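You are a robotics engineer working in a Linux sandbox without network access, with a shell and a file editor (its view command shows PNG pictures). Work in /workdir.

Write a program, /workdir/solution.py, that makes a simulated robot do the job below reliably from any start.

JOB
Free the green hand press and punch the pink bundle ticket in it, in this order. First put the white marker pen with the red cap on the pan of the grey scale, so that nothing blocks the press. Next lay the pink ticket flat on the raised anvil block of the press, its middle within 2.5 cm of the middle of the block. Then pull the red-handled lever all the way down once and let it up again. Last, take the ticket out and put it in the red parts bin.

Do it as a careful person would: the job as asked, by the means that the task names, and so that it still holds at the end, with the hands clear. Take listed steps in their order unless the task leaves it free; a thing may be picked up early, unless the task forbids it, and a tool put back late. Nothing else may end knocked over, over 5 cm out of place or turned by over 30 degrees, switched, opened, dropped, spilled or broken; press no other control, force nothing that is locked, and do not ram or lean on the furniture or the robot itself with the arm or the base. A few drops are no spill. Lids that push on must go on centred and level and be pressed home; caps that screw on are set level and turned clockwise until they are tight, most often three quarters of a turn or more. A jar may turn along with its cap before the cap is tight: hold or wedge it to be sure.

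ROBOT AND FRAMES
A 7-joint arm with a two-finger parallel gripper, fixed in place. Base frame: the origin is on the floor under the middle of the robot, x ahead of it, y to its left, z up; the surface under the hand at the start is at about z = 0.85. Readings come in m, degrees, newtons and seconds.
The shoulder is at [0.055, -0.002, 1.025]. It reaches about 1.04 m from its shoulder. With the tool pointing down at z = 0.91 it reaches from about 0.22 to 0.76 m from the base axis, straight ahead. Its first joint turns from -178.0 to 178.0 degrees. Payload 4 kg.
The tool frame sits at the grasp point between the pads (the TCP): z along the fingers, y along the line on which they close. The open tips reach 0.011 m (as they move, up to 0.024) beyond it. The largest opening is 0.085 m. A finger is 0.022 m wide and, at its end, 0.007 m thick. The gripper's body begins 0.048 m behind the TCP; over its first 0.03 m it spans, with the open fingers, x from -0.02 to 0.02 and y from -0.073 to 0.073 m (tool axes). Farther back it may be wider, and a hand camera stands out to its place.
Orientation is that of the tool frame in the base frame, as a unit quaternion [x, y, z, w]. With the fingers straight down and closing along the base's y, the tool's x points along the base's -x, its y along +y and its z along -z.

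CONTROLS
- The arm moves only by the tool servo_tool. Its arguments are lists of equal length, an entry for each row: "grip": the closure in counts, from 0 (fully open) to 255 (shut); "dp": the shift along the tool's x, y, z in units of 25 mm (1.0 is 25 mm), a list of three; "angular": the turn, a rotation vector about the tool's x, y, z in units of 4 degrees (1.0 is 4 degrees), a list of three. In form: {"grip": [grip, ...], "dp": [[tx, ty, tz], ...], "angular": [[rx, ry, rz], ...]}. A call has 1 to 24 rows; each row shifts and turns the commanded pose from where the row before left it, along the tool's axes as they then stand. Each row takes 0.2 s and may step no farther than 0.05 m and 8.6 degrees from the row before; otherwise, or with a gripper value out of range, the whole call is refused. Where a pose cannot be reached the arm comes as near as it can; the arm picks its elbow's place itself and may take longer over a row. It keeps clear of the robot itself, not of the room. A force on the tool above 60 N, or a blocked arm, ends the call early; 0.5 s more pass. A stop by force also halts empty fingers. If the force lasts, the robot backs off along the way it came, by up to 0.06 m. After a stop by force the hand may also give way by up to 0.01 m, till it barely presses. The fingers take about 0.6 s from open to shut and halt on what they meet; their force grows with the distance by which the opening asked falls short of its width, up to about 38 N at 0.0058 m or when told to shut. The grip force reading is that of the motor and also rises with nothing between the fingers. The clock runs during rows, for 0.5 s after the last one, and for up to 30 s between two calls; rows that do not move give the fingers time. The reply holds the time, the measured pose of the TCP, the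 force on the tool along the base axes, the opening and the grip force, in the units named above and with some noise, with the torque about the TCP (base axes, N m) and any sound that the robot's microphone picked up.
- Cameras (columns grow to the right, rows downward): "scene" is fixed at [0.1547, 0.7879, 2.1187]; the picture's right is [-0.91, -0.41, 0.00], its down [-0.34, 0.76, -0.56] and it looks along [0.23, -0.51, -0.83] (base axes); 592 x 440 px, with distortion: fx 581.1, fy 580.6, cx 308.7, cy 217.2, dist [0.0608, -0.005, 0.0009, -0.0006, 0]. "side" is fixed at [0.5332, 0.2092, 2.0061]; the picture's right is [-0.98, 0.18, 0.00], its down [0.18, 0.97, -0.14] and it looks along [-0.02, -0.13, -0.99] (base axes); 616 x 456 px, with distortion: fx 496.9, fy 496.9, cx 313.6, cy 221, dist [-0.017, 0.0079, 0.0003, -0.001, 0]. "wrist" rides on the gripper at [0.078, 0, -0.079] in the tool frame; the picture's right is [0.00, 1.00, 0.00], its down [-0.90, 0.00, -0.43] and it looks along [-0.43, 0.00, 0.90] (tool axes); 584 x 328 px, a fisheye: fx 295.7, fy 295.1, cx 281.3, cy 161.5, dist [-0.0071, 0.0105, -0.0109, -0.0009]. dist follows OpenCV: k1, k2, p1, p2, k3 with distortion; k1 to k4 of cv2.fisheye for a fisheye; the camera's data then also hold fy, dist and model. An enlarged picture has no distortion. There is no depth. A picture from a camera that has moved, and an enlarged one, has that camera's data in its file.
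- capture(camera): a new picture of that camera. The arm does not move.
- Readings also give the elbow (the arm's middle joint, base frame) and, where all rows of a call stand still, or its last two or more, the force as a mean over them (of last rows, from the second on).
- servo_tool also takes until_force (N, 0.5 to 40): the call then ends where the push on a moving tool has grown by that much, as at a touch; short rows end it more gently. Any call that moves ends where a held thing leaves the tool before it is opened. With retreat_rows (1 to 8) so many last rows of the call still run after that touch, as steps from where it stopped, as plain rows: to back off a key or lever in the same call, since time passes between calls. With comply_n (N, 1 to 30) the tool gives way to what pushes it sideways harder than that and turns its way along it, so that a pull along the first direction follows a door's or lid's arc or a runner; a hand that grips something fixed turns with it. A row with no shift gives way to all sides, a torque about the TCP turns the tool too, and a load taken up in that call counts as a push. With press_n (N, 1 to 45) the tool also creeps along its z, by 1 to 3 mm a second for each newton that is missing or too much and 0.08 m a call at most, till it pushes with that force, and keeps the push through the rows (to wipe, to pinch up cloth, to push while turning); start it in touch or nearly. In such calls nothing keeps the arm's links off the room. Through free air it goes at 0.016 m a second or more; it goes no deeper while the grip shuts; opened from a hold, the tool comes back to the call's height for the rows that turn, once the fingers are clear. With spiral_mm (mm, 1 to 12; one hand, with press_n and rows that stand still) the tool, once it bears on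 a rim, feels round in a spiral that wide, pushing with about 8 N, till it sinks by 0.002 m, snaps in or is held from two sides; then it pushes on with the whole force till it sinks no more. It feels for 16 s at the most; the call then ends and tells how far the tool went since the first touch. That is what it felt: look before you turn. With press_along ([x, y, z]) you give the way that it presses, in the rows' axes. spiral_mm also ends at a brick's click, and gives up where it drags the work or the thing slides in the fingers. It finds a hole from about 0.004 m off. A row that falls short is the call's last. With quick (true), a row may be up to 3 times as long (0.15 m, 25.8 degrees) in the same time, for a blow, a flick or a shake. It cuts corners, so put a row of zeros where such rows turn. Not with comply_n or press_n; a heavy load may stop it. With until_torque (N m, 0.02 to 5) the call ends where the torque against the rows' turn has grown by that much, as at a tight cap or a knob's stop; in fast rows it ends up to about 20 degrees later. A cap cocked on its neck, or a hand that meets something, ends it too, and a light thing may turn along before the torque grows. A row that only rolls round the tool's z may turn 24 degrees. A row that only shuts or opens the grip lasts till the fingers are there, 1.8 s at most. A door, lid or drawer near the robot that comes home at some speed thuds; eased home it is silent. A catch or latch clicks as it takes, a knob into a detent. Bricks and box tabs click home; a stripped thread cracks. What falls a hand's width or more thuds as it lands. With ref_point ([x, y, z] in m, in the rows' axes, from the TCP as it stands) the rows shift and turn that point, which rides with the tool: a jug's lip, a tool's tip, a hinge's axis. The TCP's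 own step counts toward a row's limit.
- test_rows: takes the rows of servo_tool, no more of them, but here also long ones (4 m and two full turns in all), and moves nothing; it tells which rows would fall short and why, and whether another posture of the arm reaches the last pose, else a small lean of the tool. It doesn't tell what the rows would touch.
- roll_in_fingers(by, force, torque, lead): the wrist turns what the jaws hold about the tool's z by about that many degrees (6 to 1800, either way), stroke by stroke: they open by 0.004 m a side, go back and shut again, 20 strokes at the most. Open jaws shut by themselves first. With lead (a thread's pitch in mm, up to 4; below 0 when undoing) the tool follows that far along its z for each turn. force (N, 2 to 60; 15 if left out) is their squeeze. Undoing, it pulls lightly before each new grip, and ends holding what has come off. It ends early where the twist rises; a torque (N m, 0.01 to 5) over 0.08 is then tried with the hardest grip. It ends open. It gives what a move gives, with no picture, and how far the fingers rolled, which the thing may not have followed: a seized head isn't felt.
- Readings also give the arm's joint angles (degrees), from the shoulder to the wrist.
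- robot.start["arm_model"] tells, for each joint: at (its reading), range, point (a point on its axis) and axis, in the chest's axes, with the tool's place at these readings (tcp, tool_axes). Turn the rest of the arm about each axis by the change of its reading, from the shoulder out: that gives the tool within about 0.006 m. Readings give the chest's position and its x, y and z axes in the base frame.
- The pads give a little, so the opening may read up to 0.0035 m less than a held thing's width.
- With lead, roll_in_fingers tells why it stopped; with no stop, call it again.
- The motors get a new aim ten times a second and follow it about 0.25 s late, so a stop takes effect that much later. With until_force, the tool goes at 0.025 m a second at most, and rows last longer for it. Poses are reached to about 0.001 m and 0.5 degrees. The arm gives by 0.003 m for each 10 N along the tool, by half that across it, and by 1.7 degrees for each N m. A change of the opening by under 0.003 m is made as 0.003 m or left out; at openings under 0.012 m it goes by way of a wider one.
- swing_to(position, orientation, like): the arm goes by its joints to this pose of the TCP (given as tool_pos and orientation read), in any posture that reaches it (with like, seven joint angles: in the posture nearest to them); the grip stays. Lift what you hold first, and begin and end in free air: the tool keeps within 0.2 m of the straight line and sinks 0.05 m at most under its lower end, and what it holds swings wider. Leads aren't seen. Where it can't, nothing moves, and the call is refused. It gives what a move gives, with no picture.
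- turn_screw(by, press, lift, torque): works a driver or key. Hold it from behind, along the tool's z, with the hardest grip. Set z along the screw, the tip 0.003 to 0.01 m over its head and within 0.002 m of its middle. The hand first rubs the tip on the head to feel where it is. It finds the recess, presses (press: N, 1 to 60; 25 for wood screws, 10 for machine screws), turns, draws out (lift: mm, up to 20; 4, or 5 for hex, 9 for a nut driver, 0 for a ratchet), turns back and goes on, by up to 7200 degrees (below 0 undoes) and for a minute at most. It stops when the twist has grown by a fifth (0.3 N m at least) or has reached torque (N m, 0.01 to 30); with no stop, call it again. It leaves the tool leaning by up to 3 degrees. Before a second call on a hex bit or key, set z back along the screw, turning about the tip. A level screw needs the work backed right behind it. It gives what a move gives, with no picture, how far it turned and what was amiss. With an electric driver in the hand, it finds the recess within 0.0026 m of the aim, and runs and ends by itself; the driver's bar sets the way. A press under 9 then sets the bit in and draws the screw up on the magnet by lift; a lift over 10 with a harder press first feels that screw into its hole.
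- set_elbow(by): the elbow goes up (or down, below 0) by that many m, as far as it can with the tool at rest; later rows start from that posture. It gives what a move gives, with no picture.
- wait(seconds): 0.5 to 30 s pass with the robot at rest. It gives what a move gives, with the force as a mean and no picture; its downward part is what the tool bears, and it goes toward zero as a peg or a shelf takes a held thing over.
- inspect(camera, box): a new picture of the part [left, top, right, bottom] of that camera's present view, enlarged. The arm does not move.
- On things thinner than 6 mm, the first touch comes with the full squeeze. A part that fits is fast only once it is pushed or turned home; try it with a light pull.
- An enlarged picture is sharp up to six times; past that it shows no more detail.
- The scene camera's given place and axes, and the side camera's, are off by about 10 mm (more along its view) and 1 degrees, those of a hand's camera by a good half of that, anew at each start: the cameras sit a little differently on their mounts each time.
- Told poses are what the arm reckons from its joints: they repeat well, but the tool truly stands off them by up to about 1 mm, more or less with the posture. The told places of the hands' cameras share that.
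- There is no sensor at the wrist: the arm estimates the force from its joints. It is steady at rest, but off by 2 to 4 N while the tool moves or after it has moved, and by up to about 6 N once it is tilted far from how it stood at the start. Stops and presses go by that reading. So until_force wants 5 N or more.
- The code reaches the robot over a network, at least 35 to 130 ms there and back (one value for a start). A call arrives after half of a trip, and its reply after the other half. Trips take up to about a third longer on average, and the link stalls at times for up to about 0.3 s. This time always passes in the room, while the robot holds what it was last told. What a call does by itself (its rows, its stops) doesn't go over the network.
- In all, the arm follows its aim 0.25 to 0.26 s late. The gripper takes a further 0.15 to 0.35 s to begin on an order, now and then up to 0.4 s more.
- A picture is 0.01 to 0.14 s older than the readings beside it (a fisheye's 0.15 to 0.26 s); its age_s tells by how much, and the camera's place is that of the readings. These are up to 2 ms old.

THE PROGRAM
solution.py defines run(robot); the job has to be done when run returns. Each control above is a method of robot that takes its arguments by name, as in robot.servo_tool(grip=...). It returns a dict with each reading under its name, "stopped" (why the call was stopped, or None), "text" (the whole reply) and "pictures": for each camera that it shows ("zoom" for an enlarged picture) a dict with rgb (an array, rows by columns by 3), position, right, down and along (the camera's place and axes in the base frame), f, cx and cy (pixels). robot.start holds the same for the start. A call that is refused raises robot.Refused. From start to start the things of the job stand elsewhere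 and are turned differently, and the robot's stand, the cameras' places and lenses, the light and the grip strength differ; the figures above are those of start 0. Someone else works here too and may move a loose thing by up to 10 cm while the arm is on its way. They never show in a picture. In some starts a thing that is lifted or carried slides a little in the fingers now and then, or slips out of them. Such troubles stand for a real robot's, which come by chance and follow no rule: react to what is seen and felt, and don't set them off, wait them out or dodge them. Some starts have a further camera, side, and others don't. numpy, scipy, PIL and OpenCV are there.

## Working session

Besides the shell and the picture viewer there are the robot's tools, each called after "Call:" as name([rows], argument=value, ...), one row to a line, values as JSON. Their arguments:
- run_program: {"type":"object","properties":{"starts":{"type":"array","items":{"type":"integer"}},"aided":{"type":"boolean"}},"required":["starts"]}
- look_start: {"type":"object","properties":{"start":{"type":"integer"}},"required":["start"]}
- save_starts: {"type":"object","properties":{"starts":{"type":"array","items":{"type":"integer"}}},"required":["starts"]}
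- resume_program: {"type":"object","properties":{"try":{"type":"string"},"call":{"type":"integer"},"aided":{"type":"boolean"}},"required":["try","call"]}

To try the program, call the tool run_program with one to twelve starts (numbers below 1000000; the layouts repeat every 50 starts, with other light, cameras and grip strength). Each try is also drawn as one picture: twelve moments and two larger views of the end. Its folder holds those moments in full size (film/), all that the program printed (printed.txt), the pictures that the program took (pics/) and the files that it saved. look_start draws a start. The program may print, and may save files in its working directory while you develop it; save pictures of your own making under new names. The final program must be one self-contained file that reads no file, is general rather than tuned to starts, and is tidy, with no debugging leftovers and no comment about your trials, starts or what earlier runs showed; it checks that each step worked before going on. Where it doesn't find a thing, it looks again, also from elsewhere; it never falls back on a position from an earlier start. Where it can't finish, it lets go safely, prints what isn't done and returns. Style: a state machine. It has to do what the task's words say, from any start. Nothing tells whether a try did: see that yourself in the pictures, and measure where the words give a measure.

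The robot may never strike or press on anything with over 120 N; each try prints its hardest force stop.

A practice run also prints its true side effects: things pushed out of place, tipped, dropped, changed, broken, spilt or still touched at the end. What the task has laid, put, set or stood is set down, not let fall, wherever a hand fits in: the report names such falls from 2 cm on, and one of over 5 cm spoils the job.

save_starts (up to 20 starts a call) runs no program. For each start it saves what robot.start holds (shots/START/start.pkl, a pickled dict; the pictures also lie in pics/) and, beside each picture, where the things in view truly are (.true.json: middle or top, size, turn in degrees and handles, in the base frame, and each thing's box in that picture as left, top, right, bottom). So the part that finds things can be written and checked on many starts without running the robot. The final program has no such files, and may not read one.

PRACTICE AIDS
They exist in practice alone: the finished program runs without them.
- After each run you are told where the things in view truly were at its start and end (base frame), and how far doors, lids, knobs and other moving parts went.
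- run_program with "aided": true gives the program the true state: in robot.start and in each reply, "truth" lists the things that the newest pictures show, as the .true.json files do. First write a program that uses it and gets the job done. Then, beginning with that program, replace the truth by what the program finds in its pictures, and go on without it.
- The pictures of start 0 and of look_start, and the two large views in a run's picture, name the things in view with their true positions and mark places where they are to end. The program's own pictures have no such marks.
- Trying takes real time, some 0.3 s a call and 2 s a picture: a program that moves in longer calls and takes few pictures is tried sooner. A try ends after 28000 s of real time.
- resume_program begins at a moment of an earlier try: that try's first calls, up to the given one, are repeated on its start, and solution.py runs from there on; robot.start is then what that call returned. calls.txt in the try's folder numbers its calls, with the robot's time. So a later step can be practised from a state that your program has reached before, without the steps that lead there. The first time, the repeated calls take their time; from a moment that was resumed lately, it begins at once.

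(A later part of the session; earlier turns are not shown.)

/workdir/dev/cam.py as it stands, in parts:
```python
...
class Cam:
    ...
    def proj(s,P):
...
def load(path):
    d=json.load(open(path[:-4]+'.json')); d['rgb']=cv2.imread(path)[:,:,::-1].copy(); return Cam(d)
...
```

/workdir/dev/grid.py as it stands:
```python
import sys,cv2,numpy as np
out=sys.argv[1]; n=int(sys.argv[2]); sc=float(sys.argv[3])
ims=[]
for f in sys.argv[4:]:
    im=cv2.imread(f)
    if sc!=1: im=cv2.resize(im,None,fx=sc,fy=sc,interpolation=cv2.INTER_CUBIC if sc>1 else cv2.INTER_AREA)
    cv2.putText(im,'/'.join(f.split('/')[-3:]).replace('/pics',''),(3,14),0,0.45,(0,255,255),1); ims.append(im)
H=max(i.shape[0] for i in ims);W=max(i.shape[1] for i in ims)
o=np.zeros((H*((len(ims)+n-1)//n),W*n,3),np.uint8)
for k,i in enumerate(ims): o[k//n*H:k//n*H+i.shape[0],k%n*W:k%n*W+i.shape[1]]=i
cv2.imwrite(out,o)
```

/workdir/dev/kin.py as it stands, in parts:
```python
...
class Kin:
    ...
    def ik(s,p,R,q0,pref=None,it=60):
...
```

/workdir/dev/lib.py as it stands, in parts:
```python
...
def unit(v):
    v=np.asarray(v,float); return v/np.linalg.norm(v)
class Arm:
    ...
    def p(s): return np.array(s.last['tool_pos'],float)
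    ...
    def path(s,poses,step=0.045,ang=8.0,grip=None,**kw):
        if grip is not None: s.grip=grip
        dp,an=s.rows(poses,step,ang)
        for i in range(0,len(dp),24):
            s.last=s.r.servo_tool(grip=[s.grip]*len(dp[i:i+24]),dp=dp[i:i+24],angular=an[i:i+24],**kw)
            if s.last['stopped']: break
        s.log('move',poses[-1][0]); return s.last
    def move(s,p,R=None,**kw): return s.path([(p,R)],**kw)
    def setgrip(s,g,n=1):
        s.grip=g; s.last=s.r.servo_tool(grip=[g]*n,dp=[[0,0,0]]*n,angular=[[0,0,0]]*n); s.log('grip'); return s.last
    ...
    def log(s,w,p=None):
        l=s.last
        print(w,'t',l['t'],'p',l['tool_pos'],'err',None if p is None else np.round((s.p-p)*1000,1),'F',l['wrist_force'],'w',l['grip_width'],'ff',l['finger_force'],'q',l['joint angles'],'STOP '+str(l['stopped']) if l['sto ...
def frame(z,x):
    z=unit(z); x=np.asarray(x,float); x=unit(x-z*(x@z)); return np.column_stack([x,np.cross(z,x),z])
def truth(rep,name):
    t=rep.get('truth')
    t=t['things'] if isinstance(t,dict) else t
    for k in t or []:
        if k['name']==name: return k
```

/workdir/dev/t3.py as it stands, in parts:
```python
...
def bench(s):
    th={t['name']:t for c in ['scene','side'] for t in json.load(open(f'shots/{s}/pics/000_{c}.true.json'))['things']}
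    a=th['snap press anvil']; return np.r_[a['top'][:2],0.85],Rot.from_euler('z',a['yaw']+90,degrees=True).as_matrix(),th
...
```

```bash
cd /workdir; cut -c1-220 runs/004_start0/printed.txt | head -14; ls runs/004_start0/pics/*.png; python3 dev/grid.py dev/m1.png 3 1 $(ls runs/004_start0/pics/*{zoom,wrist}.png | grep -v 000_ | sort)
```

```text
ik [ 16.   1.  -3. 101. -22.  65. 161.] 4.3027814845691234e-16
swing t 5.4 p [0.3915, 0.23, 1.1] err [0.5 0.  0. ] F [1.5, -0.9, 1.2] w 0.0851 ff 0.0 q [12.0, 1.4, -7.7, 100.4, -21.7, 65.4, 160.4]  
move t 6.8 p [0.4937, 0.2972, 0.9922] err [-1.3  1.  -0.2] F [0.8, -1.0, 1.5] w 0.0452 ff 0.1 q [18.5, 22.1, -6.2, 94.8, -22.4, 49.6, 161.9]  
move t 7.8 p [0.5279, 0.3039, 0.9741] err [ 0.7 -0.4 -0.1] F [-0.3, 0.1, 1.5] w 0.0452 ff 0.1 q [17.9, 27.4, -6.3, 90.1, -22.1, 49.2, 162.6]  
move t 9.4 p [0.5327, 0.324, 0.9295] err [ 0.2 -0.4  0.8] F [1.3, 0.3, 2.4] w 0.0452 ff 0.0 q [20.3, 31.8, -5.8, 91.8, -23.8, 42.8, 164.0]  
grip t 11.7 p [0.5324, 0.324, 0.9294] err None F [1.6, -0.1, 2.3] w 0.0167 ff 38.0 q [20.3, 31.7, -5.9, 92.0, -23.8, 42.6, 164.1]  
   TRUE marker pen [-18.  -1.  58.] 1.0 13 [0.884, 0.931] None
move t 14.2 p [0.445, 0.3246, 0.9491] err [0.2 0.2 0.1] F [1.5, -0.9, 0.5] w 0.0167 ff 38.3 q [23.0, 21.6, -8.4, 105.2, -23.7, 37.8, 159.7]  
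   TRUE marker pen [-105.   -1.   77.] 0.0 13 [0.904, 0.951] None
move t 17.2 p [0.3997, -0.0307, 0.9307] err [ 0.  -0.7  0.4] F [1.2, -0.3, 0.3] w 0.0163 ff 37.5 q [-60.6, 7.7, -57.5, 130.1, 11.0, 28.2, 175.6]  
   TRUE marker pen [-147. -362.   66.] 0.0 19 [0.9, 0.932] None
move t 19.8 p [0.4, -0.0294, 0.8945] err [0.3 0.6 8.2] F [-0.1, 0.3, -0.8] w 0.0163 ff 37.9 q [-53.5, 14.7, -54.2, 134.4, 32.6, 21.3, 153.4] STOP stopped in row 9: the force on the tool changed by as much as was asked; t
   TRUE marker pen [-146. -361.   30.] 0.0 19 [0.865, 0.895] None
grip t 21.2 p [0.3999, -0.0297, 0.8944] err None F [0.5, 0.3, -0.4] w 0.0353 ff 0.0 q [-53.4, 14.7, -54.1, 134.4, 32.7, 21.3, 153.2]  
runs/004_start0/pics/000_scene.png
runs/004_start0/pics/000_side.png
runs/004_start0/pics/000_wrist.png
runs/004_start0/pics/006_wrist.png
runs/004_start0/pics/007_zoom.png
runs/004_start0/pics/008_zoom.png
runs/004_start0/pics/011_side.png
runs/004_start0/pics/013_side.png
runs/004_start0/pics/014_wrist.png
runs/004_start0/pics/017_side.png
runs/004_start0/pics/019_side.png
runs/004_start0/pics/020_zoom.png
runs/004_start0/pics/022_side.png
runs/004_start0/pics/025_side.png
runs/004_start0/pics/026_wrist.png
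runs/004_start0/pics/027_side.png
runs/004_start0/pics/032_zoom.png
runs/004_start0/pics/033_wrist.png
runs/004_start0/pics/035_side.png
runs/004_start0/pics/037_side.png
runs/004_start0/pics/038_wrist.png
```

View /workdir/dev/m1.png

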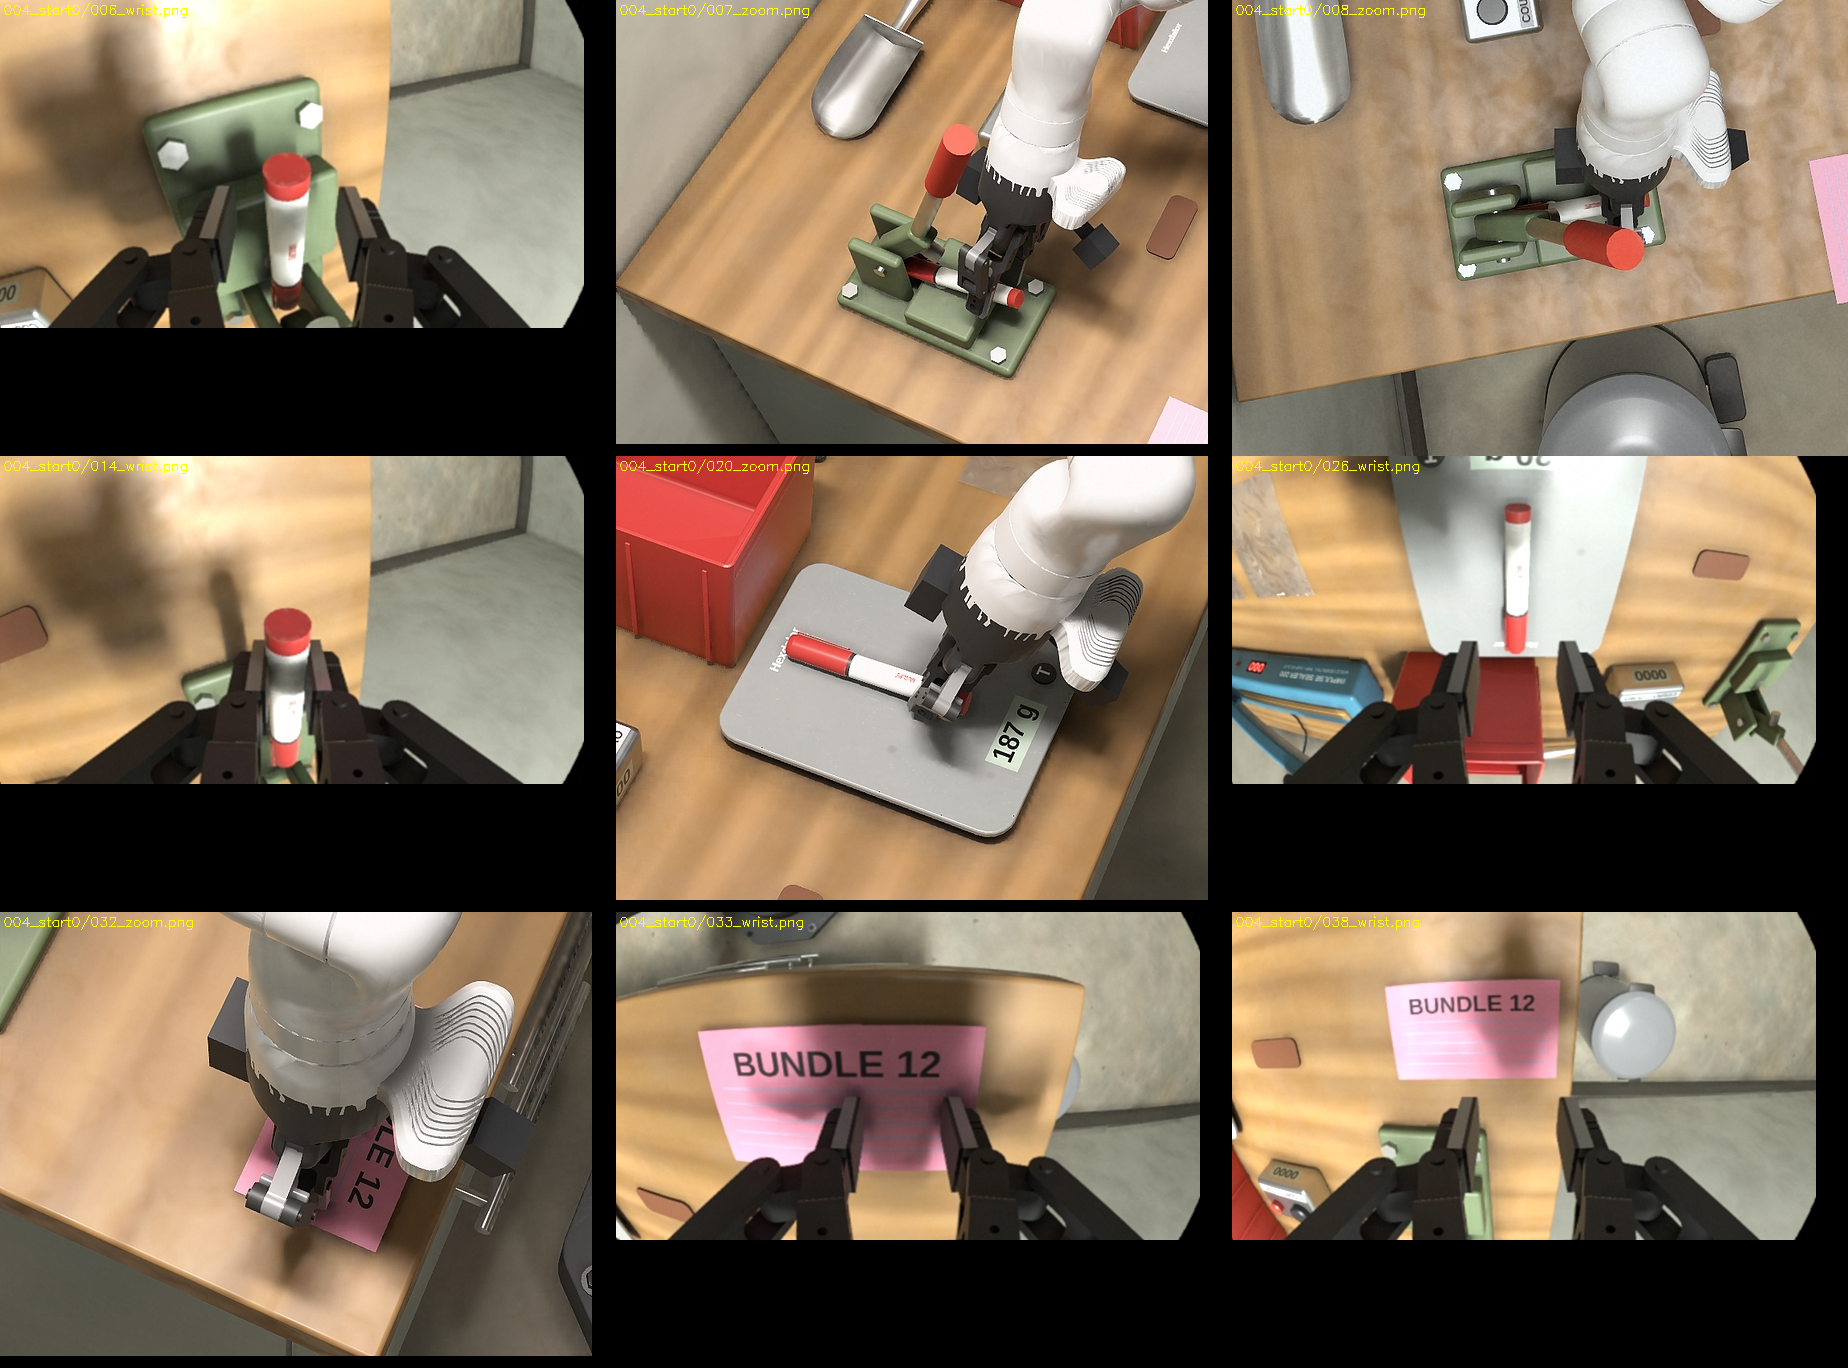

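```bash
cd /workdir; cat > dev/head.py <<'E'
S=lambda d:np.sin(np.radians(d));C=lambda d:np.cos(np.radians(d))
def rot(ax,d): return Rot.from_rotvec(unit(ax)*np.radians(d)).as_matrix()
def run(robot):
    a=Arm(robot); st0=pickle.load(open('/workdir/shots/0/start.pkl','rb')) if 'arm_model' not in robot.start else robot.start
    k=Kin(st0)
    o=np.array([0.591,0.33,0.85]); B=np.eye(3)
    W=lambda *p:o+B@np.array(p); F=lambda z,x:B@frame(z,x)
    cams={c:robot.capture(camera=c)['pictures'][c] for c in ['scene','side']}
    def show(*names):
        r=robot.capture(camera='side')
        for n in names:
            t=truth(r,n)
            if t: print('   TRUE',n,np.round(B.T@(np.array(t['centre'])-o)*1000),t.get('yaw'),t.get('tilt'),t.get('foot_top_z'),t.get('now'))
        return t
    def zoom(p,half=60,cs=('scene',)):
        for c in cs:
            uv=Cam(cams[c]).proj(p); h,w=cams[c]['rgb'].shape[:2]
            x=int(np.clip(uv[0],half,w-half)); y=int(np.clip(uv[1],half,h-half))
            robot.inspect(camera=c,box=[x-half,y-half,x+half,y+half])
    def swing(p,R,seed=None):
        az=np.degrees(np.arctan2(p[1],p[0])); q,e=k.ik(p,R,seed or [az,20,0,100,0,60,90],pref=np.zeros(7)); print('ik',np.round(q),e); a.swing(p,R,q)
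E
cat > dev/e3.py <<'E'
    print(robot.start.keys())
    a.grip=150
    tk=B.T@(np.array(show('bundle ticket')['centre'])-o); tk[2]=0
    Rd=F([0,0,-1],[-1,0,0]); off=np.array([0,-0.027,0])
    a.move(W(*(tk+off+[0,0,0.035])),Rd)
    a.move(W(*(tk+off+[0,0,0.01])),Rd,step=0.004,until_force=6); z=a.p[2]
    tgt=np.array([-0.17,0.1015,z-0.85])
    a.move(W(*(tgt+off)),Rd,step=0.01,press_n=8)
    a.move(a.p+[0,0,0.1]); tk=B.T@(np.array(show('bundle ticket')['centre'])-o); robot.capture(camera='wrist')
    th=15; z=np.array([C(th),0,-S(th)]); Rg=F(z,[0,-1,0])
    far=np.array([tk[0]+0.038,tk[1]+0.0635-0.013,0.001])
    tcp=far-z*(0.076-0.022+0.024)
    a.grip=90
    swing(W(*(tcp+[-0.08,0,0.1])),Rg,[90,60,0,80,80,80,100])
    a.move(W(*(tcp+[-0.06,0,0])),Rg); robot.capture(camera='wrist'); zoom(a.p,70,('scene','side'))
    a.move(W(*tcp),Rg,step=0.01); robot.capture(camera='wrist'); zoom(a.p,70,('scene','side')); show('bundle ticket')
    n=12; r=robot.servo_tool(grip=np.linspace(90,255,n).round().tolist(),dp=[[0,0,0]]*n,angular=[[0,0,0]]*n); a.last=r; a.grip=255; a.log('closed')
    show('bundle ticket'); robot.capture(camera='wrist'); zoom(a.p,70,('scene','side'))
    a.move(W(*(tcp+[0,0,0.05])),Rg,step=0.01); show('bundle ticket'); robot.capture(camera='wrist'); zoom(a.p,70,('scene',))
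E
cat dev/lib.py dev/cam.py dev/kin.py dev/head.py dev/e3.py > solution.py; tail -3 runs/004_start0/calls.txt
```

```text
31 33.4 s servo_tool
32 33.5 s capture
33 33.6 s capture
```

Call:
resume_program(try="runs/004_start0", call=33, aided=true)

```text
start 0: the program ran to its end; ended at 56 s after 28 calls; force stops 0; side effects: ticket is still touched; picture: runs/005_start0/film.png
truly, at the start (base frame, m): marker pen middle [0.573, 0.329, 0.907], turned 1.0 degrees; bench scale pan top [0.444, -0.03, 0.868], turned -90.0 degrees; bundle ticket middle [0.318, 0.396, 0.851], turned 90.0 degrees; snap press anvil top [0.591, 0.33, 0.89], turned -90.0 degrees; snap press lever middle [0.582, 0.33, 1.046], turned to -55.0 degrees (shut -55.0, open 0.0); packed bin middle [0.663, -0.08, 0.912], turned 90.0 degrees; bench scale tare button middle [0.34, -0.085, 0.869], slid to -0.0 (shut 0.0, open 0.002); bench scale middle [0.426, -0.03, 0.859], turned -90.0 degrees; leather tab middle [0.426, 0.17, 0.852], turned -90.0 degrees; zero key middle [0.612, 0.106, 0.897], slid to -0.0 (shut 0.0, open 0.005); poly bag middle [0.399, -0.29, 0.85], its own corners [[0.326, -0.24, 0.85], [0.326, -0.34, 0.851], [0.466, -0.34, 0.85], [0.466, -0.24, 0.85]], 100% lying open; count key middle [0.612, 0.149, 0.897], slid to -0.0 (shut 0.0, open 0.005); tally counter middle [0.606, 0.13, 0.871], turned -90.0 degrees; sealer arm middle [0.606, -0.336, 0.985], turned to -16.0 degrees (shut -16.0, open 0.0)
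truly, at the end (base frame, m): marker pen middle [0.444, -0.031, 0.877], turned 0.0 degrees; bench scale pan top [0.444, -0.03, 0.868], turned -90.0 degrees; bundle ticket middle [0.426, 0.416, 0.911], turned 89.0 degrees; snap press anvil top [0.591, 0.33, 0.89], turned -90.0 degrees; snap press lever middle [0.582, 0.33, 1.046], turned to -55.0 degrees (shut -55.0, open 0.0); packed bin middle [0.663, -0.08, 0.912], turned 90.0 degrees; leather tab middle [0.426, 0.17, 0.852], turned -90.0 degrees; count key middle [0.612, 0.149, 0.897], slid to -0.0 (shut 0.0, open 0.005); tally counter middle [0.606, 0.13, 0.871], turned -90.0 degrees; zero key middle [0.612, 0.106, 0.897], slid to -0.0 (shut 0.0, open 0.005)
truly, parts that move: snap press lever turns from -55 (shut) to 0 (open) degrees: -55 at the start, -55 to -55 on the way, -55 at the end; bench scale tare button slides from 0 (shut) to 2 (open) mm: -0 at the start, -0 to -0 on the way, -0 at the end; zero key slides from 0 (shut) to 5 (open) mm: -0 at the start, -0 to -0 on the way, -0 at the end; count key slides from 0 (shut) to 5 (open) mm: -0 at the start, -0 to -0 on the way, -0 at the end; sealer arm turns from -16 (shut) to 0 (open) degrees: -16 at the start, -16 to -16 on the way, -16 at the end; second left drawer unit drawer slides from 0 (shut) to 475 (open) mm: 0 at the start, 0 to 0 on the way, 0 at the end; top left drawer unit drawer slides from 0 (shut) to 475 (open) mm: 0 at the start, 0 to 0 on the way, 0 at the end
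dict_keys(['stopped', 'text', 't', 'tool_pos', 'orientation', 'wrist_force', 'torque', 'grip_width', 'finger_force', 'joint angles', 'elbow', 'chest position', 'chest axes', 'taken', 'truth', 'pictures', 'arm_model'])
   TRUE bundle ticket [-179.   41.    1.] 91.0 0 [0.85, 0.852] None
move t 35.1 p [0.4117, 0.3439, 0.8854] err [-0.3 -0.1  0.4] F [1.3, 0.5, 1.7] w 0.0353 ff 0.0 q [15.5, 44.0, -50.2, 90.0, 36.7, 63.6, 105.5]  
move t 36.8 p [0.4113, 0.3445, 0.875] err [-0.7  0.5 15. ] F [1.2, 0.3, 2.3] w 0.0353 ff 0.1 q [15.8, 44.8, -49.6, 90.5, 37.4, 62.4, 105.0] STOP stopped in row 5: the force on the tool changed by as much as was asked; the commanded pose now lies on the row's line, as far along as the tool got 
move t 38.8 p [0.4222, 0.4036, 0.8751] err [ 1.2 -0.9  0.1] F [0.5, -3.8, 6.6] w 0.0357 ff 1.0 q [23.5, 49.7, -47.8, 79.1, 37.5, 67.7, 104.6]  
move t 40.7 p [0.4225, 0.4041, 0.9705] err [ 0.3  0.5 -4.6] F [1.4, -0.8, 0.4] w 0.0353 ff 0.1 q [23.6, 44.2, -50.6, 70.1, 32.8, 80.2, 109.0]  
   TRUE bundle ticket [-170.   87.    1.] 91.0 0 [0.85, 0.852] None
ik [ 99.  46.   4. 102.  75.  79. 123.] 9.49147330576453e-16
swing t 45.8 p [0.3035, 0.4673, 0.971] err [-0.2 -0.2 -0.2] F [1.1, 0.4, 0.9] w 0.0353 ff 0.2 q [98.0, 46.1, 2.1, 101.6, 75.6, 79.8, 122.9]  
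move t 47.0 p [0.3242, 0.4682, 0.871] err [ 0.5  0.7 -0.2] F [-0.9, 0.3, 1.9] w 0.0551 ff 0.0 q [96.1, 58.6, 2.9, 100.8, 79.4, 75.5, 111.4]  
move t 49.1 p [0.3831, 0.4673, 0.8709] err [-0.6 -0.2 -0.3] F [-2.2, 0.8, 0.1] w 0.0551 ff 0.0 q [90.8, 58.0, 6.1, 101.8, 85.2, 69.8, 111.8]  
   TRUE bundle ticket [-170.   87.    1.] 91.0 0 [0.85, 0.852] None
closed t 53.5 p [0.3829, 0.4674, 0.8712] err None F [-2.2, 0.8, 0.1] w 0.0023 ff 31.4 q [90.8, 57.9, 6.1, 101.8, 85.2, 69.8, 111.7]  
   TRUE bundle ticket [-166.   87.   10.] 89.0 15 [0.848, 0.873] None
move t 55.5 p [0.3843, 0.4672, 0.9221] err [ 0.6 -0.3  0.9] F [-0.4, 0.7, -0.6] w 0.0023 ff 32.0 q [90.6, 51.7, 5.9, 102.6, 84.1, 71.0, 117.1]  
   TRUE bundle ticket [-165.   86.   61.] 89.0 15 [0.899, 0.923] None
```

```bash
cd /workdir; python3 dev/grid.py dev/m1.png 3 1 $(ls runs/005_start0/pics/*{zoom,wrist}.png | grep -v 000_ | sort | tail -11); tail -2 runs/005_start0/calls.txt
```

```text
60 55.8 s capture
61 55.9 s inspect
```

View /workdir/dev/m1.png

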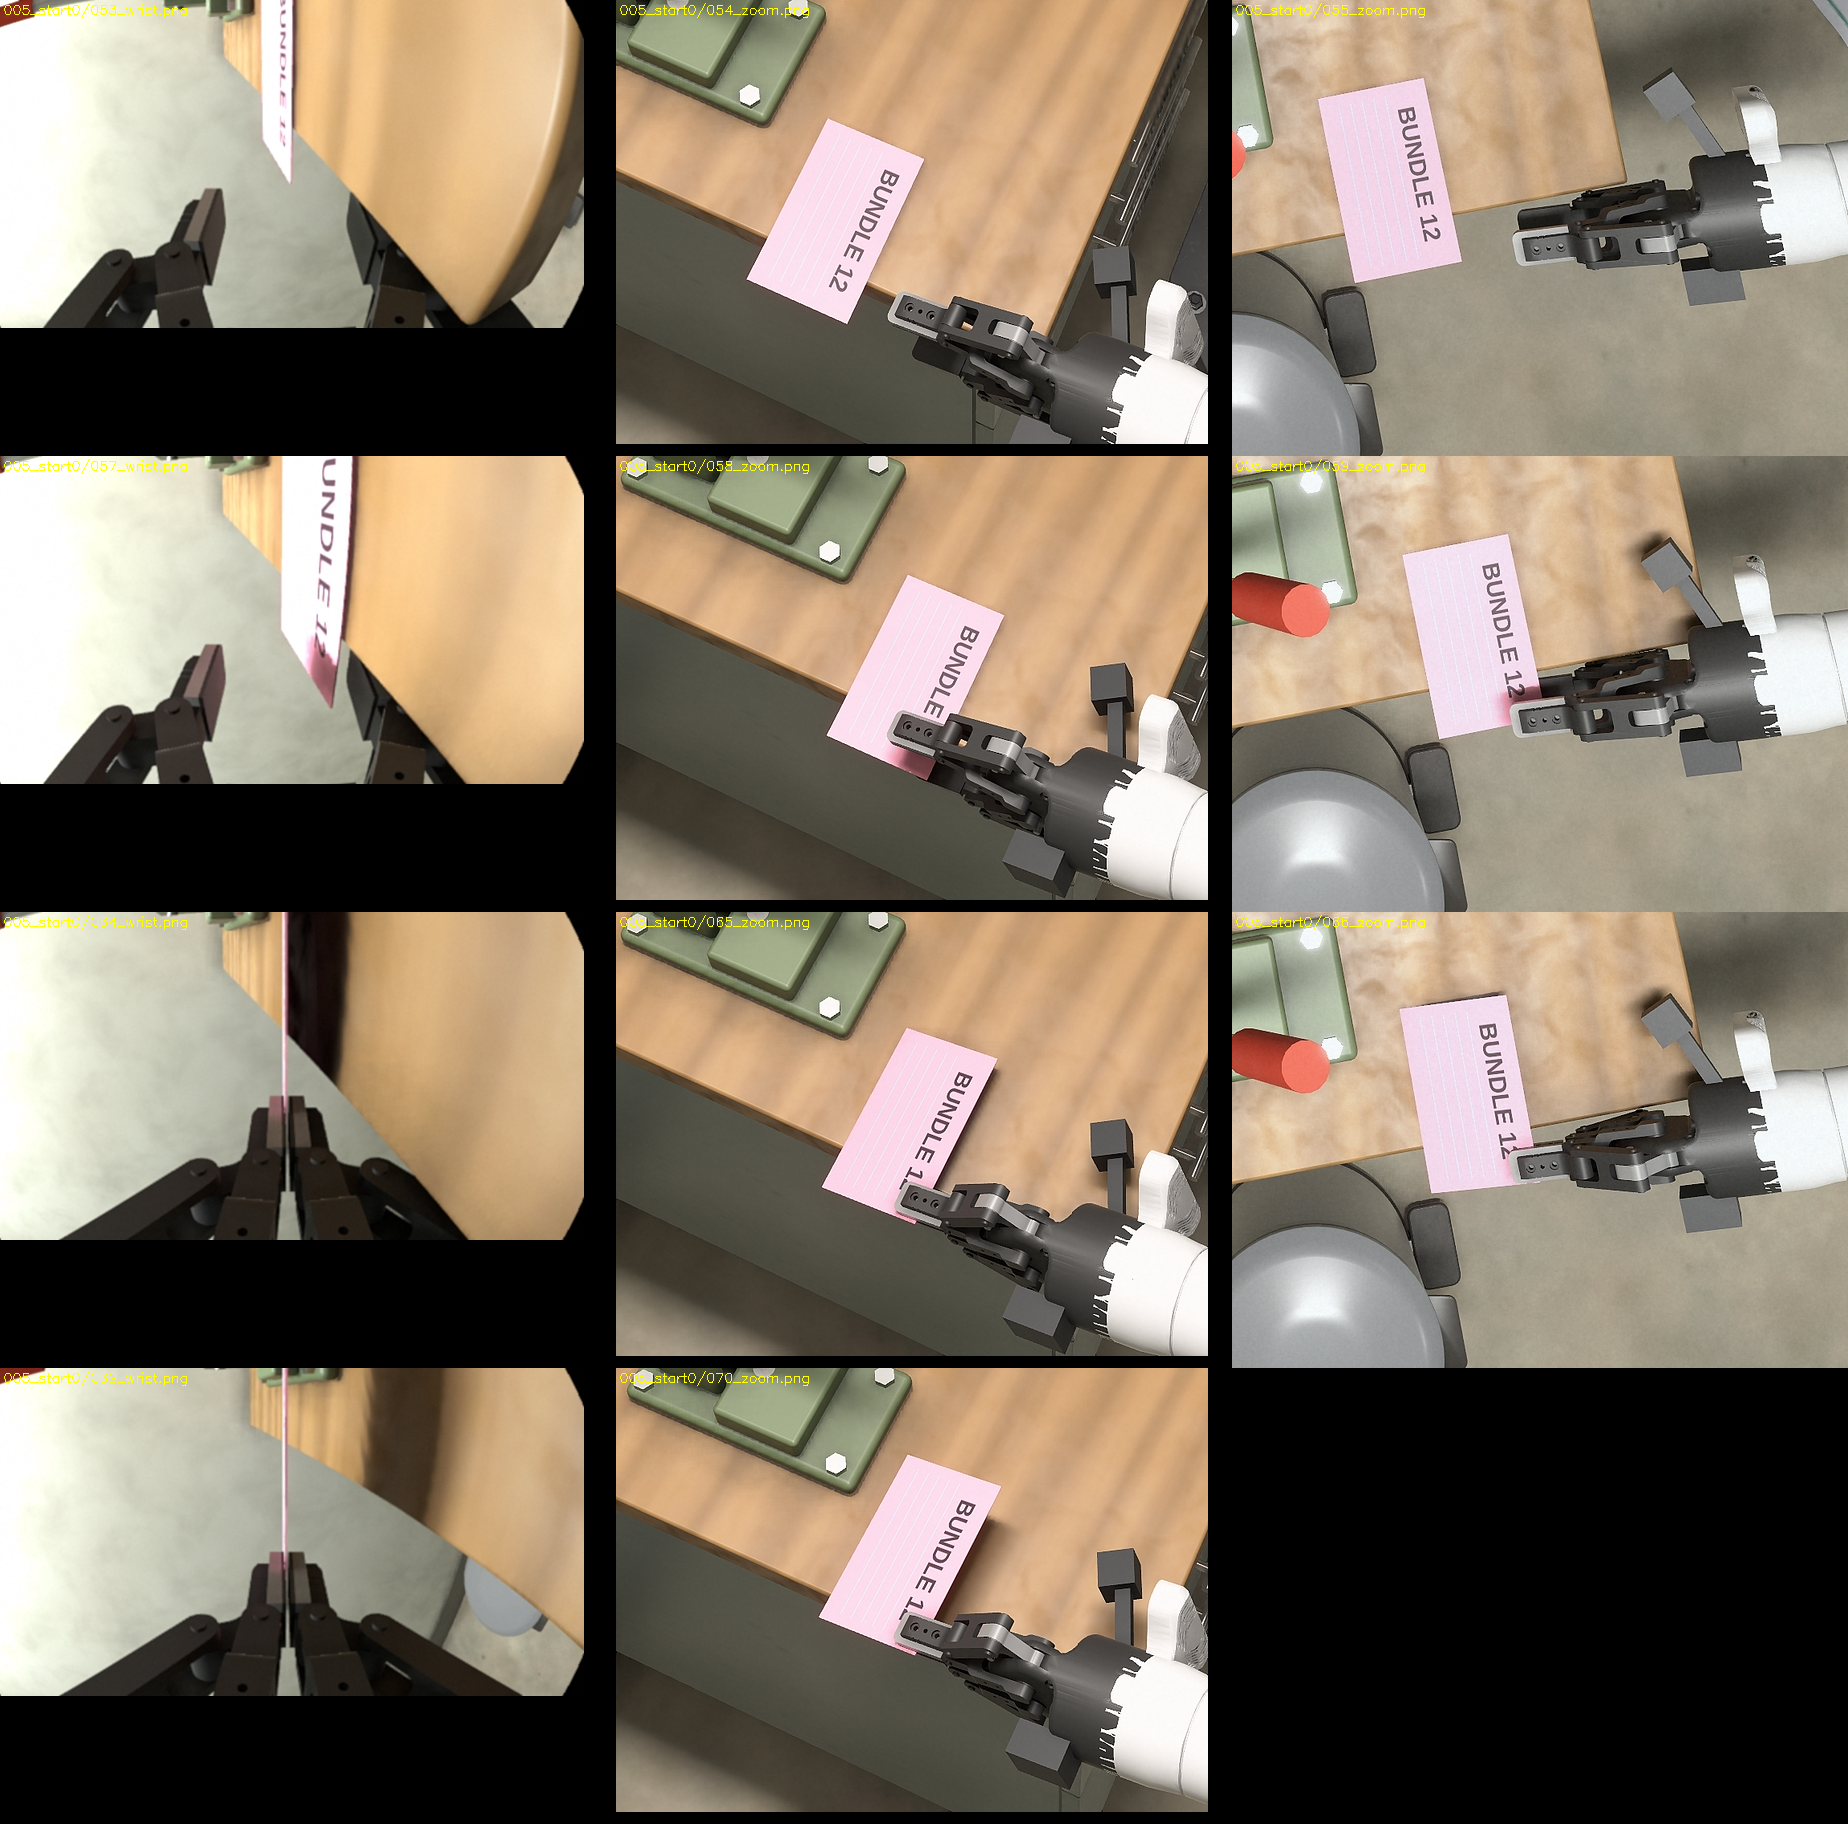

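```bash
cd /workdir; cat > dev/e4.py <<'E'
    a.grip=255
    tk=np.array(show('bundle ticket')['centre']); h=a.R.T@(tk-a.p); print('in hand',h)
    th=12; z=np.array([C(th),0,-S(th)]); Rg=F(z,[0,-1,0])
    c=np.array([0.018,0.013,0.041])-0.038*z; tcp=c-Rg@h
    a.move(W(*(tcp+[-0.11,0,0.02])),Rg)
    a.move(W(*(tcp+[-0.03,0,0.006])),Rg,step=0.02)
    a.move(W(*(tcp+[0,0,0.006])),Rg,step=0.008); show('bundle ticket')
    a.move(W(*(tcp+[0,0,0.0])),Rg,step=0.003); show('bundle ticket'); robot.capture(camera='wrist'); zoom(a.p,70,('scene','side'))
    n=8; r=robot.servo_tool(grip=np.linspace(235,140,n).round().tolist(),dp=[[0,0,0]]*n,angular=[[0,0,0]]*n); a.last=r; a.grip=140; a.log('opened')
    show('bundle ticket'); robot.capture(camera='wrist'); zoom(a.p,70,('scene',))
    a.move(W(*(tcp+[-0.05,0.01,0.0])),Rg,step=0.01); show('bundle ticket')
    a.move(W(*(tcp+[-0.12,0.0,0.1])),Rg,grip=0)
    swing(W(-0.22,0,0.15),F([0.4,0,-1],[-1,0,0])); robot.capture(camera='wrist')
    piv=np.array([0.045,0,0.075])
    def lev(phi):
        e=67.6-phi; ax=np.array([-C(e),0,S(e)]); return W(*(piv+0.245*ax+[0,-0.005,0])),F([0,1,0],ax)
    p,R=lev(0)
    a.move(W(-0.25,-0.15,0.3))
    swing(p+B@[0,-0.1,0],R,[-10,30,0,110,-90,90,0])
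    a.move(p,R,step=0.02); robot.capture(camera='wrist'); zoom(a.p,70,('scene',))
    a.setgrip(255); show('snap press lever')
    for phi in range(10,51,10):
        a.path([lev(phi-5),lev(phi)],step=0.012); show('snap press lever')
    for phi in [52,54,55,56,57]:
        a.move(*lev(phi),step=0.005); print(a.last['text'] if phi==57 else ''); show('bundle ticket','snap press lever')
        if np.linalg.norm(a.last['wrist_force'])>45: break
    zoom(W(-0.05,0,0.05),70,('scene',))
    a.path([lev(f) for f in np.linspace(phi,0,12)[1:]],step=0.012); show('bundle ticket','snap press lever')
    a.setgrip(0); a.move(p+B@[0,-0.1,0],R); show('bundle ticket','snap press lever')
E
cat dev/lib.py dev/cam.py dev/kin.py dev/head.py dev/e4.py > solution.py; python3 - <<'E'
import sys,pickle; sys.path.insert(0,'/workdir/dev')
from t3 import *
for s in [0,5,19,7,16,27,15]:
    st=pickle.load(open(f'shots/{s}/start.pkl','rb')); k=Kin(st); o,B,th=bench(s); print(s)
    for seed in ([-10,30,0,110,-90,90,0],[-10,30,0,110,90,-90,0]):
      q=np.array(seed,float); q[0]+=np.degrees(np.arctan2(B[1,0],B[0,0]))
      for phi in [0,28,55]:
        e=67.6-phi; ax=np.array([-C(e),0,S(e)]); q,er=k.ik(o+B@(np.array([0.045,0,0.075])+0.245*ax),B@frame([0,1,0],ax),q,pref=np.zeros(7)); print('  ',q,'%.3f'%er,end='')
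      print()
E
```

```text
0
   [ -9.  38. -18.  95. -85.  79. 155.] 0.000   [-12.  39. -20. 117. -89.  77. 175.] 0.155   [ -4.  51. -10. 127. -92.  82. 175.] 0.420
   [ -6.  37. -12.  95.  93. -82. -25.] 0.000   [ -8.  38. -15. 117.  90. -80.  25.] 0.000   [ -9.  52. -17. 127.  89. -77.  76.] 0.000
5
   [ -8.  33. -16. 105. -88.  80. 160.] 0.000   [ -3.  34.  -8. 127. -92.  84. 175.] 0.186   [  9.  51.   7. 136. -94.  96. 175.] 0.465
   [ -6.  33. -13. 105.  91. -82. -20.] 0.000   [ -8.  35. -15. 126.  89. -80.  31.] 0.000   [-10.  53. -18. 136.  87. -76.  85.] 0.000
19
   [  22.   35.    1.  100. -106.   76.  158.] 0.000   [  70.   56.   70.  121. -135.  117.  175.] 0.039   [  67.   93.   83.  145. -175.  117.  175.] 0.388
   [ 17.  35.  -7.  99.  77. -72. -21.] 0.000   [ 20.  36. -10. 119.  67. -74.  30.] 0.000   [ 19.  52. -15. 127.  61. -79.  82.] 0.000
7
   [-88.  33.  -8. 103. -93.  81. 159.] 0.000   [ -62.   36.   25.  125. -102.  100.  175.] 0.165   [ -42.   87.   58.  145. -132.  117.  175.] 0.525
   [-88.  33.  -8. 103.  87. -81. -21.] 0.000   [-88.  35. -11. 124.  82. -80.  30.] 0.000   [-90.  52. -15. 133.  80. -79.  84.] 0.000
16
   [ -67.   42.   -1.   84. -104.   71.  151.] 0.000   [ -26.   55.   61.  107. -136.  110.  175.] 0.008   [ -14.   89.   82.  117. -175.  117.  175.] 0.104
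   [-70.  42.  -4.  84.  78. -69. -29.] 0.000   [-67.  41.  -7. 105.  68. -71.  22.] 0.000   [-67.  53. -11. 114.  62. -76.  70.] 0.000
27
   [-44.  40. -12.  90. -91.  77. 153.] 0.000   [ -15.   40.   28.  114. -106.  101.  175.] 0.122   [ -41.  108.   87.  145. -160.  117.  175.] 0.914
   [-42.  40. -10.  90.  88. -78. -27.] 0.000   [-43.  39. -12. 112.  83. -78.  23.] 0.000   [-44.  52. -15. 122.  81. -77.  73.] 0.000
15
   [-62.  36. -22. 102. -82.  81. 157.] 0.000   [-94.  76. -86. 122. -38.  21. 170.] 0.000   [-96. 104. -88. 131.  49.  13. 129.] 0.000
   [-58.  34. -15. 102.  96. -85. -22.] 0.000   [-60.  36. -16. 123.  96. -82.  28.] 0.000   [-62.  53. -17. 133.  96. -76.  80.] 0.000
```

```bash
cd /workdir; sed -i 's/\[-10,30,0,110,-90,90,0\]/[-10,30,0,110,90,-90,0]/' dev/e4.py; cat dev/lib.py dev/cam.py dev/kin.py dev/head.py dev/e4.py > solution.py
```

```text
(no output)
```

Call:
resume_program(try="runs/005_start0", call=61, aided=true)

```text
start 0: the program ran to its end; ended at 113 s after 54 calls; force stops 0; side effects: none; picture: runs/006_start0/film.png
truly, at the start (base frame, m): marker pen middle [0.573, 0.329, 0.907], turned 1.0 degrees; bench scale pan top [0.444, -0.03, 0.868], turned -90.0 degrees; bundle ticket middle [0.318, 0.396, 0.851], turned 90.0 degrees; snap press anvil top [0.591, 0.33, 0.89], turned -90.0 degrees; snap press lever middle [0.582, 0.33, 1.046], turned to -55.0 degrees (shut -55.0, open 0.0); packed bin middle [0.663, -0.08, 0.912], turned 90.0 degrees; bench scale tare button middle [0.34, -0.085, 0.869], slid to -0.0 (shut 0.0, open 0.002); bench scale middle [0.426, -0.03, 0.859], turned -90.0 degrees; leather tab middle [0.426, 0.17, 0.852], turned -90.0 degrees; zero key middle [0.612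, 0.106, 0.897], slid to -0.0 (shut 0.0, open 0.005); poly bag middle [0.399, -0.29, 0.85], its own corners [[0.326, -0.24, 0.85], [0.326, -0.34, 0.851], [0.466, -0.34, 0.85], [0.466, -0.24, 0.85]], 100% lying open; count key middle [0.612, 0.149, 0.897], slid to -0.0 (shut 0.0, open 0.005); tally counter middle [0.606, 0.13, 0.871], turned -90.0 degrees; sealer arm middle [0.606, -0.336, 0.985], turned to -16.0 degrees (shut -16.0, open 0.0)
truly, at the end (base frame, m): marker pen middle [0.444, -0.031, 0.877], turned 0.0 degrees; bench scale pan top [0.444, -0.03, 0.868], turned -90.0 degrees; bundle ticket middle [0.571, 0.342, 0.891], turned 90.0 degrees; snap press anvil top [0.591, 0.33, 0.89], turned -90.0 degrees; snap press lever middle [0.582, 0.33, 1.046], turned to -55.0 degrees (shut -55.0, open 0.0); packed bin middle [0.663, -0.08, 0.912], turned 90.0 degrees; count key middle [0.612, 0.149, 0.897], slid to -0.0 (shut 0.0, open 0.005); zero key middle [0.612, 0.106, 0.897], slid to -0.0 (shut 0.0, open 0.005); tally counter middle [0.606, 0.13, 0.871], turned -90.0 degrees; leather tab middle [0.426, 0.17, 0.852], turned -90.0 degrees; parts scoop middle [0.786, 0.11, 0.871], turned -90.0 degrees; bench scale middle [0.426, -0.03, 0.859], turned -90.0 degrees
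truly, parts that move: snap press lever turns from -55 (shut) to 0 (open) degrees: -55 at the start, -55 to 0 on the way, -55 at the end; bench scale tare button slides from 0 (shut) to 2 (open) mm: -0 at the start, -0 to -0 on the way, -0 at the end; zero key slides from 0 (shut) to 5 (open) mm: -0 at the start, -0 to -0 on the way, -0 at the end; count key slides from 0 (shut) to 5 (open) mm: -0 at the start, -0 to -0 on the way, -0 at the end; sealer arm turns from -16 (shut) to 0 (open) degrees: -16 at the start, -16 to -16 on the way, -16 at the end; second left drawer unit drawer slides from 0 (shut) to 475 (open) mm: 0 at the start, 0 to 0 on the way, 0 at the end
7, 0.9906] err [ 0.2 -0.3 -0.3] F [3.0, -1.0, 9.7] w 0.027 ff 38.1 q [-13.1, 51.3, -21.2, 126.3, 90.6, -73.5, 70.1]  

   TRUE bundle ticket [-20.  12.  41.] 90.0 0 [0.89, 0.892] None
   TRUE snap press lever [-83.   0. 106.] None None None -2.8
move t 101.1 p [0.3983, 0.3247, 0.9827] err [ 0.4 -0.3  0.1] F [2.8, -1.4, 9.9] w 0.027 ff 37.6 q [-13.0, 52.6, -21.0, 126.5, 90.5, -73.4, 73.6]  ['heard: thud']

   TRUE bundle ticket [-20.  12.  41.] 90.0 0 [0.89, 0.892] None
   TRUE snap press lever [-84.   0. 102.] None None None -0.9
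move t 102.0 p [0.3972, 0.3247, 0.9788] err [ 0.3 -0.3  0.4] F [4.0, -1.0, 11.2] w 0.027 ff 37.6 q [-12.9, 53.3, -20.9, 126.6, 90.5, -73.3, 75.3]  

   TRUE bundle ticket [-20.  12.  41.] 90.0 0 [0.89, 0.892] None
   TRUE snap press lever [-85.   0. 100.] None None None 0.0
move t 102.9 p [0.3973, 0.3248, 0.9787] err [ 1.3 -0.2  4.4] F [5.3, -3.1, 21.4] w 0.0274 ff 38.1 q [-13.0, 53.8, -21.0, 126.8, 90.2, -73.6, 76.5]  

   TRUE bundle ticket [-20.  12.  41.] 90.0 0 [0.89, 0.892] None
   TRUE snap press lever [-85.   0. 100.] None None None 0.0
move t 104.0 p [0.398, 0.3253, 0.9784] err [2.8 0.3 8.3] F [10.8, -4.5, 40.2] w 0.0281 ff 37.9 q [-12.4, 54.1, -20.3, 126.1, 90.6, -74.6, 78.3]  
t: 104.0
tool_pos: [0.398, 0.3253, 0.9784]
orientation: [0.06, 0.698, 0.71, -0.063]
wrist_force: [10.8, -4.5, 40.2]
torque: [-0.54, 1.21, 0.18]
grip_width: 0.0281
finger_force: 37.9
joint angles: [-12.4, 54.1, -20.3, 126.1, 90.6, -74.6, 78.3]
elbow: [0.391, -0.0781, 1.2732]
joints allow a turn about the tool's z of: [250.0, -90.0]
chest position: [-0.0002, -0.0006, 1.0249]
chest axes: [[1.0, 0.0, 0.0002], [0.0, 1.0, 0.0005], [-0.0002, -0.0005, 1.0]]
   TRUE bundle ticket [-20.  12.  41.] 90.0 0 [0.89, 0.892] None
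   TRUE snap press lever [-85.   0. 100.] None None None 0.0
move t 109.2 p [0.5343, 0.325, 1.1475] err [-8.3  0.  -4. ] F [-6.3, -14.0, 18.9] w 0.0258 ff 37.7 q [-11.9, 38.1, -21.5, 96.1, 97.4, -76.9, -25.9]  
   TRUE bundle ticket [-20.  12.  41.] 90.0 0 [0.89, 0.892] None
   TRUE snap press lever [-14.   0. 193.] None None None -52.7
grip t 111.8 p [0.5356, 0.3247, 1.1477] err None F [2.2, 0.6, 2.4] w 0.0851 ff 0.0 q [-12.1, 38.1, -21.5, 95.9, 97.5, -77.0, -26.8]  
move t 113.1 p [0.5431, 0.2312, 1.1428] err [ 0.5  6.2 -8.7] F [1.9, 0.6, 1.3] w 0.0851 ff 0.1 q [-21.2, 39.2, -18.8, 94.5, 103.3, -86.3, -24.5]  
   TRUE bundle ticket [-20.  12.  41.] 90.0 0 [0.89, 0.892] None
   TRUE snap press lever [ -9.   0. 196.] None None None -55.0
```

```bash
cd /workdir; cut -c1-200 runs/006_start0/printed.txt | head -38;  python3 dev/grid.py dev/m1.png 3 1 $(ls runs/006_start0/pics/*{zoom,wrist}.png | grep -v 000_ | sort | tail -9); tail -2 runs/006_start0/calls.txt
```

```text
   TRUE bundle ticket [-165.   86.   61.] 89.0 15 [0.899, 0.922] None
in hand [ 0.05078652 -0.00087808  0.04302997]
move t 58.9 p [0.4188, 0.395, 0.9266] err [-0.8  1.2 -0.4] F [-0.2, 0.3, 1.3] w 0.0023 ff 31.4 q [87.9, 50.0, 8.7, 116.1, 93.0, 70.1, 104.2]  
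move t 60.5 p [0.5002, 0.3939, 0.9136] err [0.6 0.1 0.6] F [-1.1, 0.7, 3.0] w 0.0023 ff 32.4 q [79.8, 52.9, 13.2, 112.3, 102.4, 63.7, 102.6]  
move t 61.9 p [0.5293, 0.3939, 0.9136] err [-0.3  0.1  0.6] F [-0.7, 1.6, 1.1] w 0.0023 ff 31.9 q [76.8, 53.4, 14.3, 110.3, 105.3, 61.6, 103.1]  
   TRUE bundle ticket [-20.  13.  55.] 89.0 12 [0.895, 0.914] None
move t 64.0 p [0.5298, 0.3932, 0.9067] err [ 0.2 -0.6 -0.3] F [0.0, 2.0, 1.6] w 0.0023 ff 32.0 q [76.9, 54.9, 14.4, 110.2, 105.7, 62.4, 101.9]  
   TRUE bundle ticket [-19.  12.  49.] 89.0 11 [0.889, 0.908] None
opened t 67.0 p [0.5294, 0.3934, 0.9065] err None F [-0.5, 1.5, 1.3] w 0.0388 ff 0.1 q [76.9, 54.8, 14.4, 110.5, 106.2, 62.4, 101.6]  
   TRUE bundle ticket [-20.  12.  41.] 90.0 0 [0.89, 0.892] None
move t 69.1 p [0.4804, 0.4038, 0.9079] err [0.8 0.  0.9] F [1.1, -0.4, 0.0] w 0.0388 ff 0.0 q [81.9, 53.8, 11.9, 111.8, 100.0, 65.4, 103.4]  
   TRUE bundle ticket [-20.  12.  41.] 90.0 0 [0.89, 0.892] None
move t 71.0 p [0.4098, 0.3938, 1.0066] err [ 0.2  0.  -0.4] F [0.8, -0.3, -0.5] w 0.0851 ff 0.1 q [89.2, 38.4, 8.7, 116.0, 88.8, 71.1, 116.3]  
ik [ 55.  15.  -5. 103.  25.  54. 107.] 1.2063730835609073e-16
swing t 74.9 p [0.3711, 0.3297, 0.9998] err [ 0.1 -0.3 -0.2] F [0.7, 0.3, 0.8] w 0.0851 ff 0.1 q [55.0, 14.4, -5.1, 103.2, 25.2, 53.5, 106.6]  
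move t 76.8 p [0.341, 0.1804, 1.151] err [0.  0.4 1. ] F [0.6, -0.3, 0.6] w 0.0851 ff 0.0 q [45.7, -9.5, -0.9, 99.8, 15.9, 74.8, 131.3]  
ik [-21.  39. -18.  94. 103. -88. -27.] 5.306778772748848e-16
swing t 87.1 p [0.5428, 0.2253, 1.152] err [0.2 0.3 0.5] F [1.6, 1.1, 1.6] w 0.0851 ff 0.1 q [-21.9, 39.1, -18.9, 93.4, 103.6, -87.8, -27.5]  
move t 88.7 p [0.5425, 0.325, 1.1508] err [-0.1  0.  -0.7] F [1.6, -0.1, 1.5] w 0.0851 ff 0.1 q [-12.2, 38.7, -21.9, 95.3, 96.6, -76.9, -26.1]  
grip t 91.2 p [0.543, 0.3245, 1.1517] err None F [3.6, 0.9, 2.7] w 0.0262 ff 37.9 q [-12.2, 38.6, -21.9, 95.3, 96.5, -76.9, -27.0]  
   TRUE snap press lever [ -9.   0. 196.] None None None -55.0
move t 92.7 p [0.5049, 0.3249, 1.1317] err [ 0.2 -0.1 -0.2] F [4.0, 0.1, 4.5] w 0.027 ff 37.9 q [-12.7, 37.3, -21.7, 103.9, 94.7, -77.2, -8.6]  
   TRUE snap press lever [-29.   0. 184.] None None None -44.9
move t 94.2 p [0.4711, 0.3247, 1.106] err [ 0.3 -0.3  0.1] F [3.0, 0.5, 7.9] w 0.027 ff 37.9 q [-13.5, 37.6, -22.3, 111.5, 93.5, -76.6, 9.6]  
   TRUE snap press lever [-47.   0. 170.] None None None -34.9
move t 95.7 p [0.442, 0.325, 1.0742] err [ 0.1  0.  -0.3] F [4.5, 1.4, 8.8] w 0.027 ff 37.9 q [-13.8, 39.8, -22.4, 118.0, 92.4, -75.7, 28.0]  
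   TRUE snap press lever [-62.   0. 152.] None None None -24.9
move t 97.2 p [0.4194, 0.3246, 1.0386] err [ 0.5 -0.4  0.1] F [3.4, 0.2, 8.4] w 0.027 ff 38.2 q [-13.6, 43.9, -22.1, 123.0, 91.3, -74.7, 47.3]  
   TRUE snap press lever [-74.   0. 132.] None None None -14.9
move t 98.7 p [0.4029, 0.3247, 0.9992] err [ 0.4 -0.3  0.1] F [3.4, 1.2, 9.9] w 0.027 ff 37.8 q [-13.1, 49.7, -21.3, 125.6, 91.2, -73.7, 65.6]  
   TRUE snap press lever [-82.   0. 111.] None None None -5.0
move t 100.0 p [0.4002, 0.3247, 0.9906] err [ 0.2 -0.3 -0.3] F [3.0, -1.0, 9.7] w 0.027 ff 38.1 q [-13.1, 51.3, -21.2, 126.3, 90.6, -73.5, 70.1]  

   TRUE bundle ticket [-20.  12.  41.] 90.0 0 [0.89, 0.892] None
   TRUE snap press lever [-83.   0. 106.] None None None -2.8
move t 101.1 p [0.3983, 0.3247, 0.9827] err [ 0.4 -0.3  0.1] F [2.8, -1.4, 9.9] w 0.027 ff 37.6 q [-13.0, 52.6, -21.0, 126.5, 90.5, -73.4, 73.6]  ['heard: thud']

   TRUE bundle ticket [-20.  12.  41.] 90.0 0 [0.89, 0.892] None
114 113.1 s servo_tool
115 113.2 s capture
```

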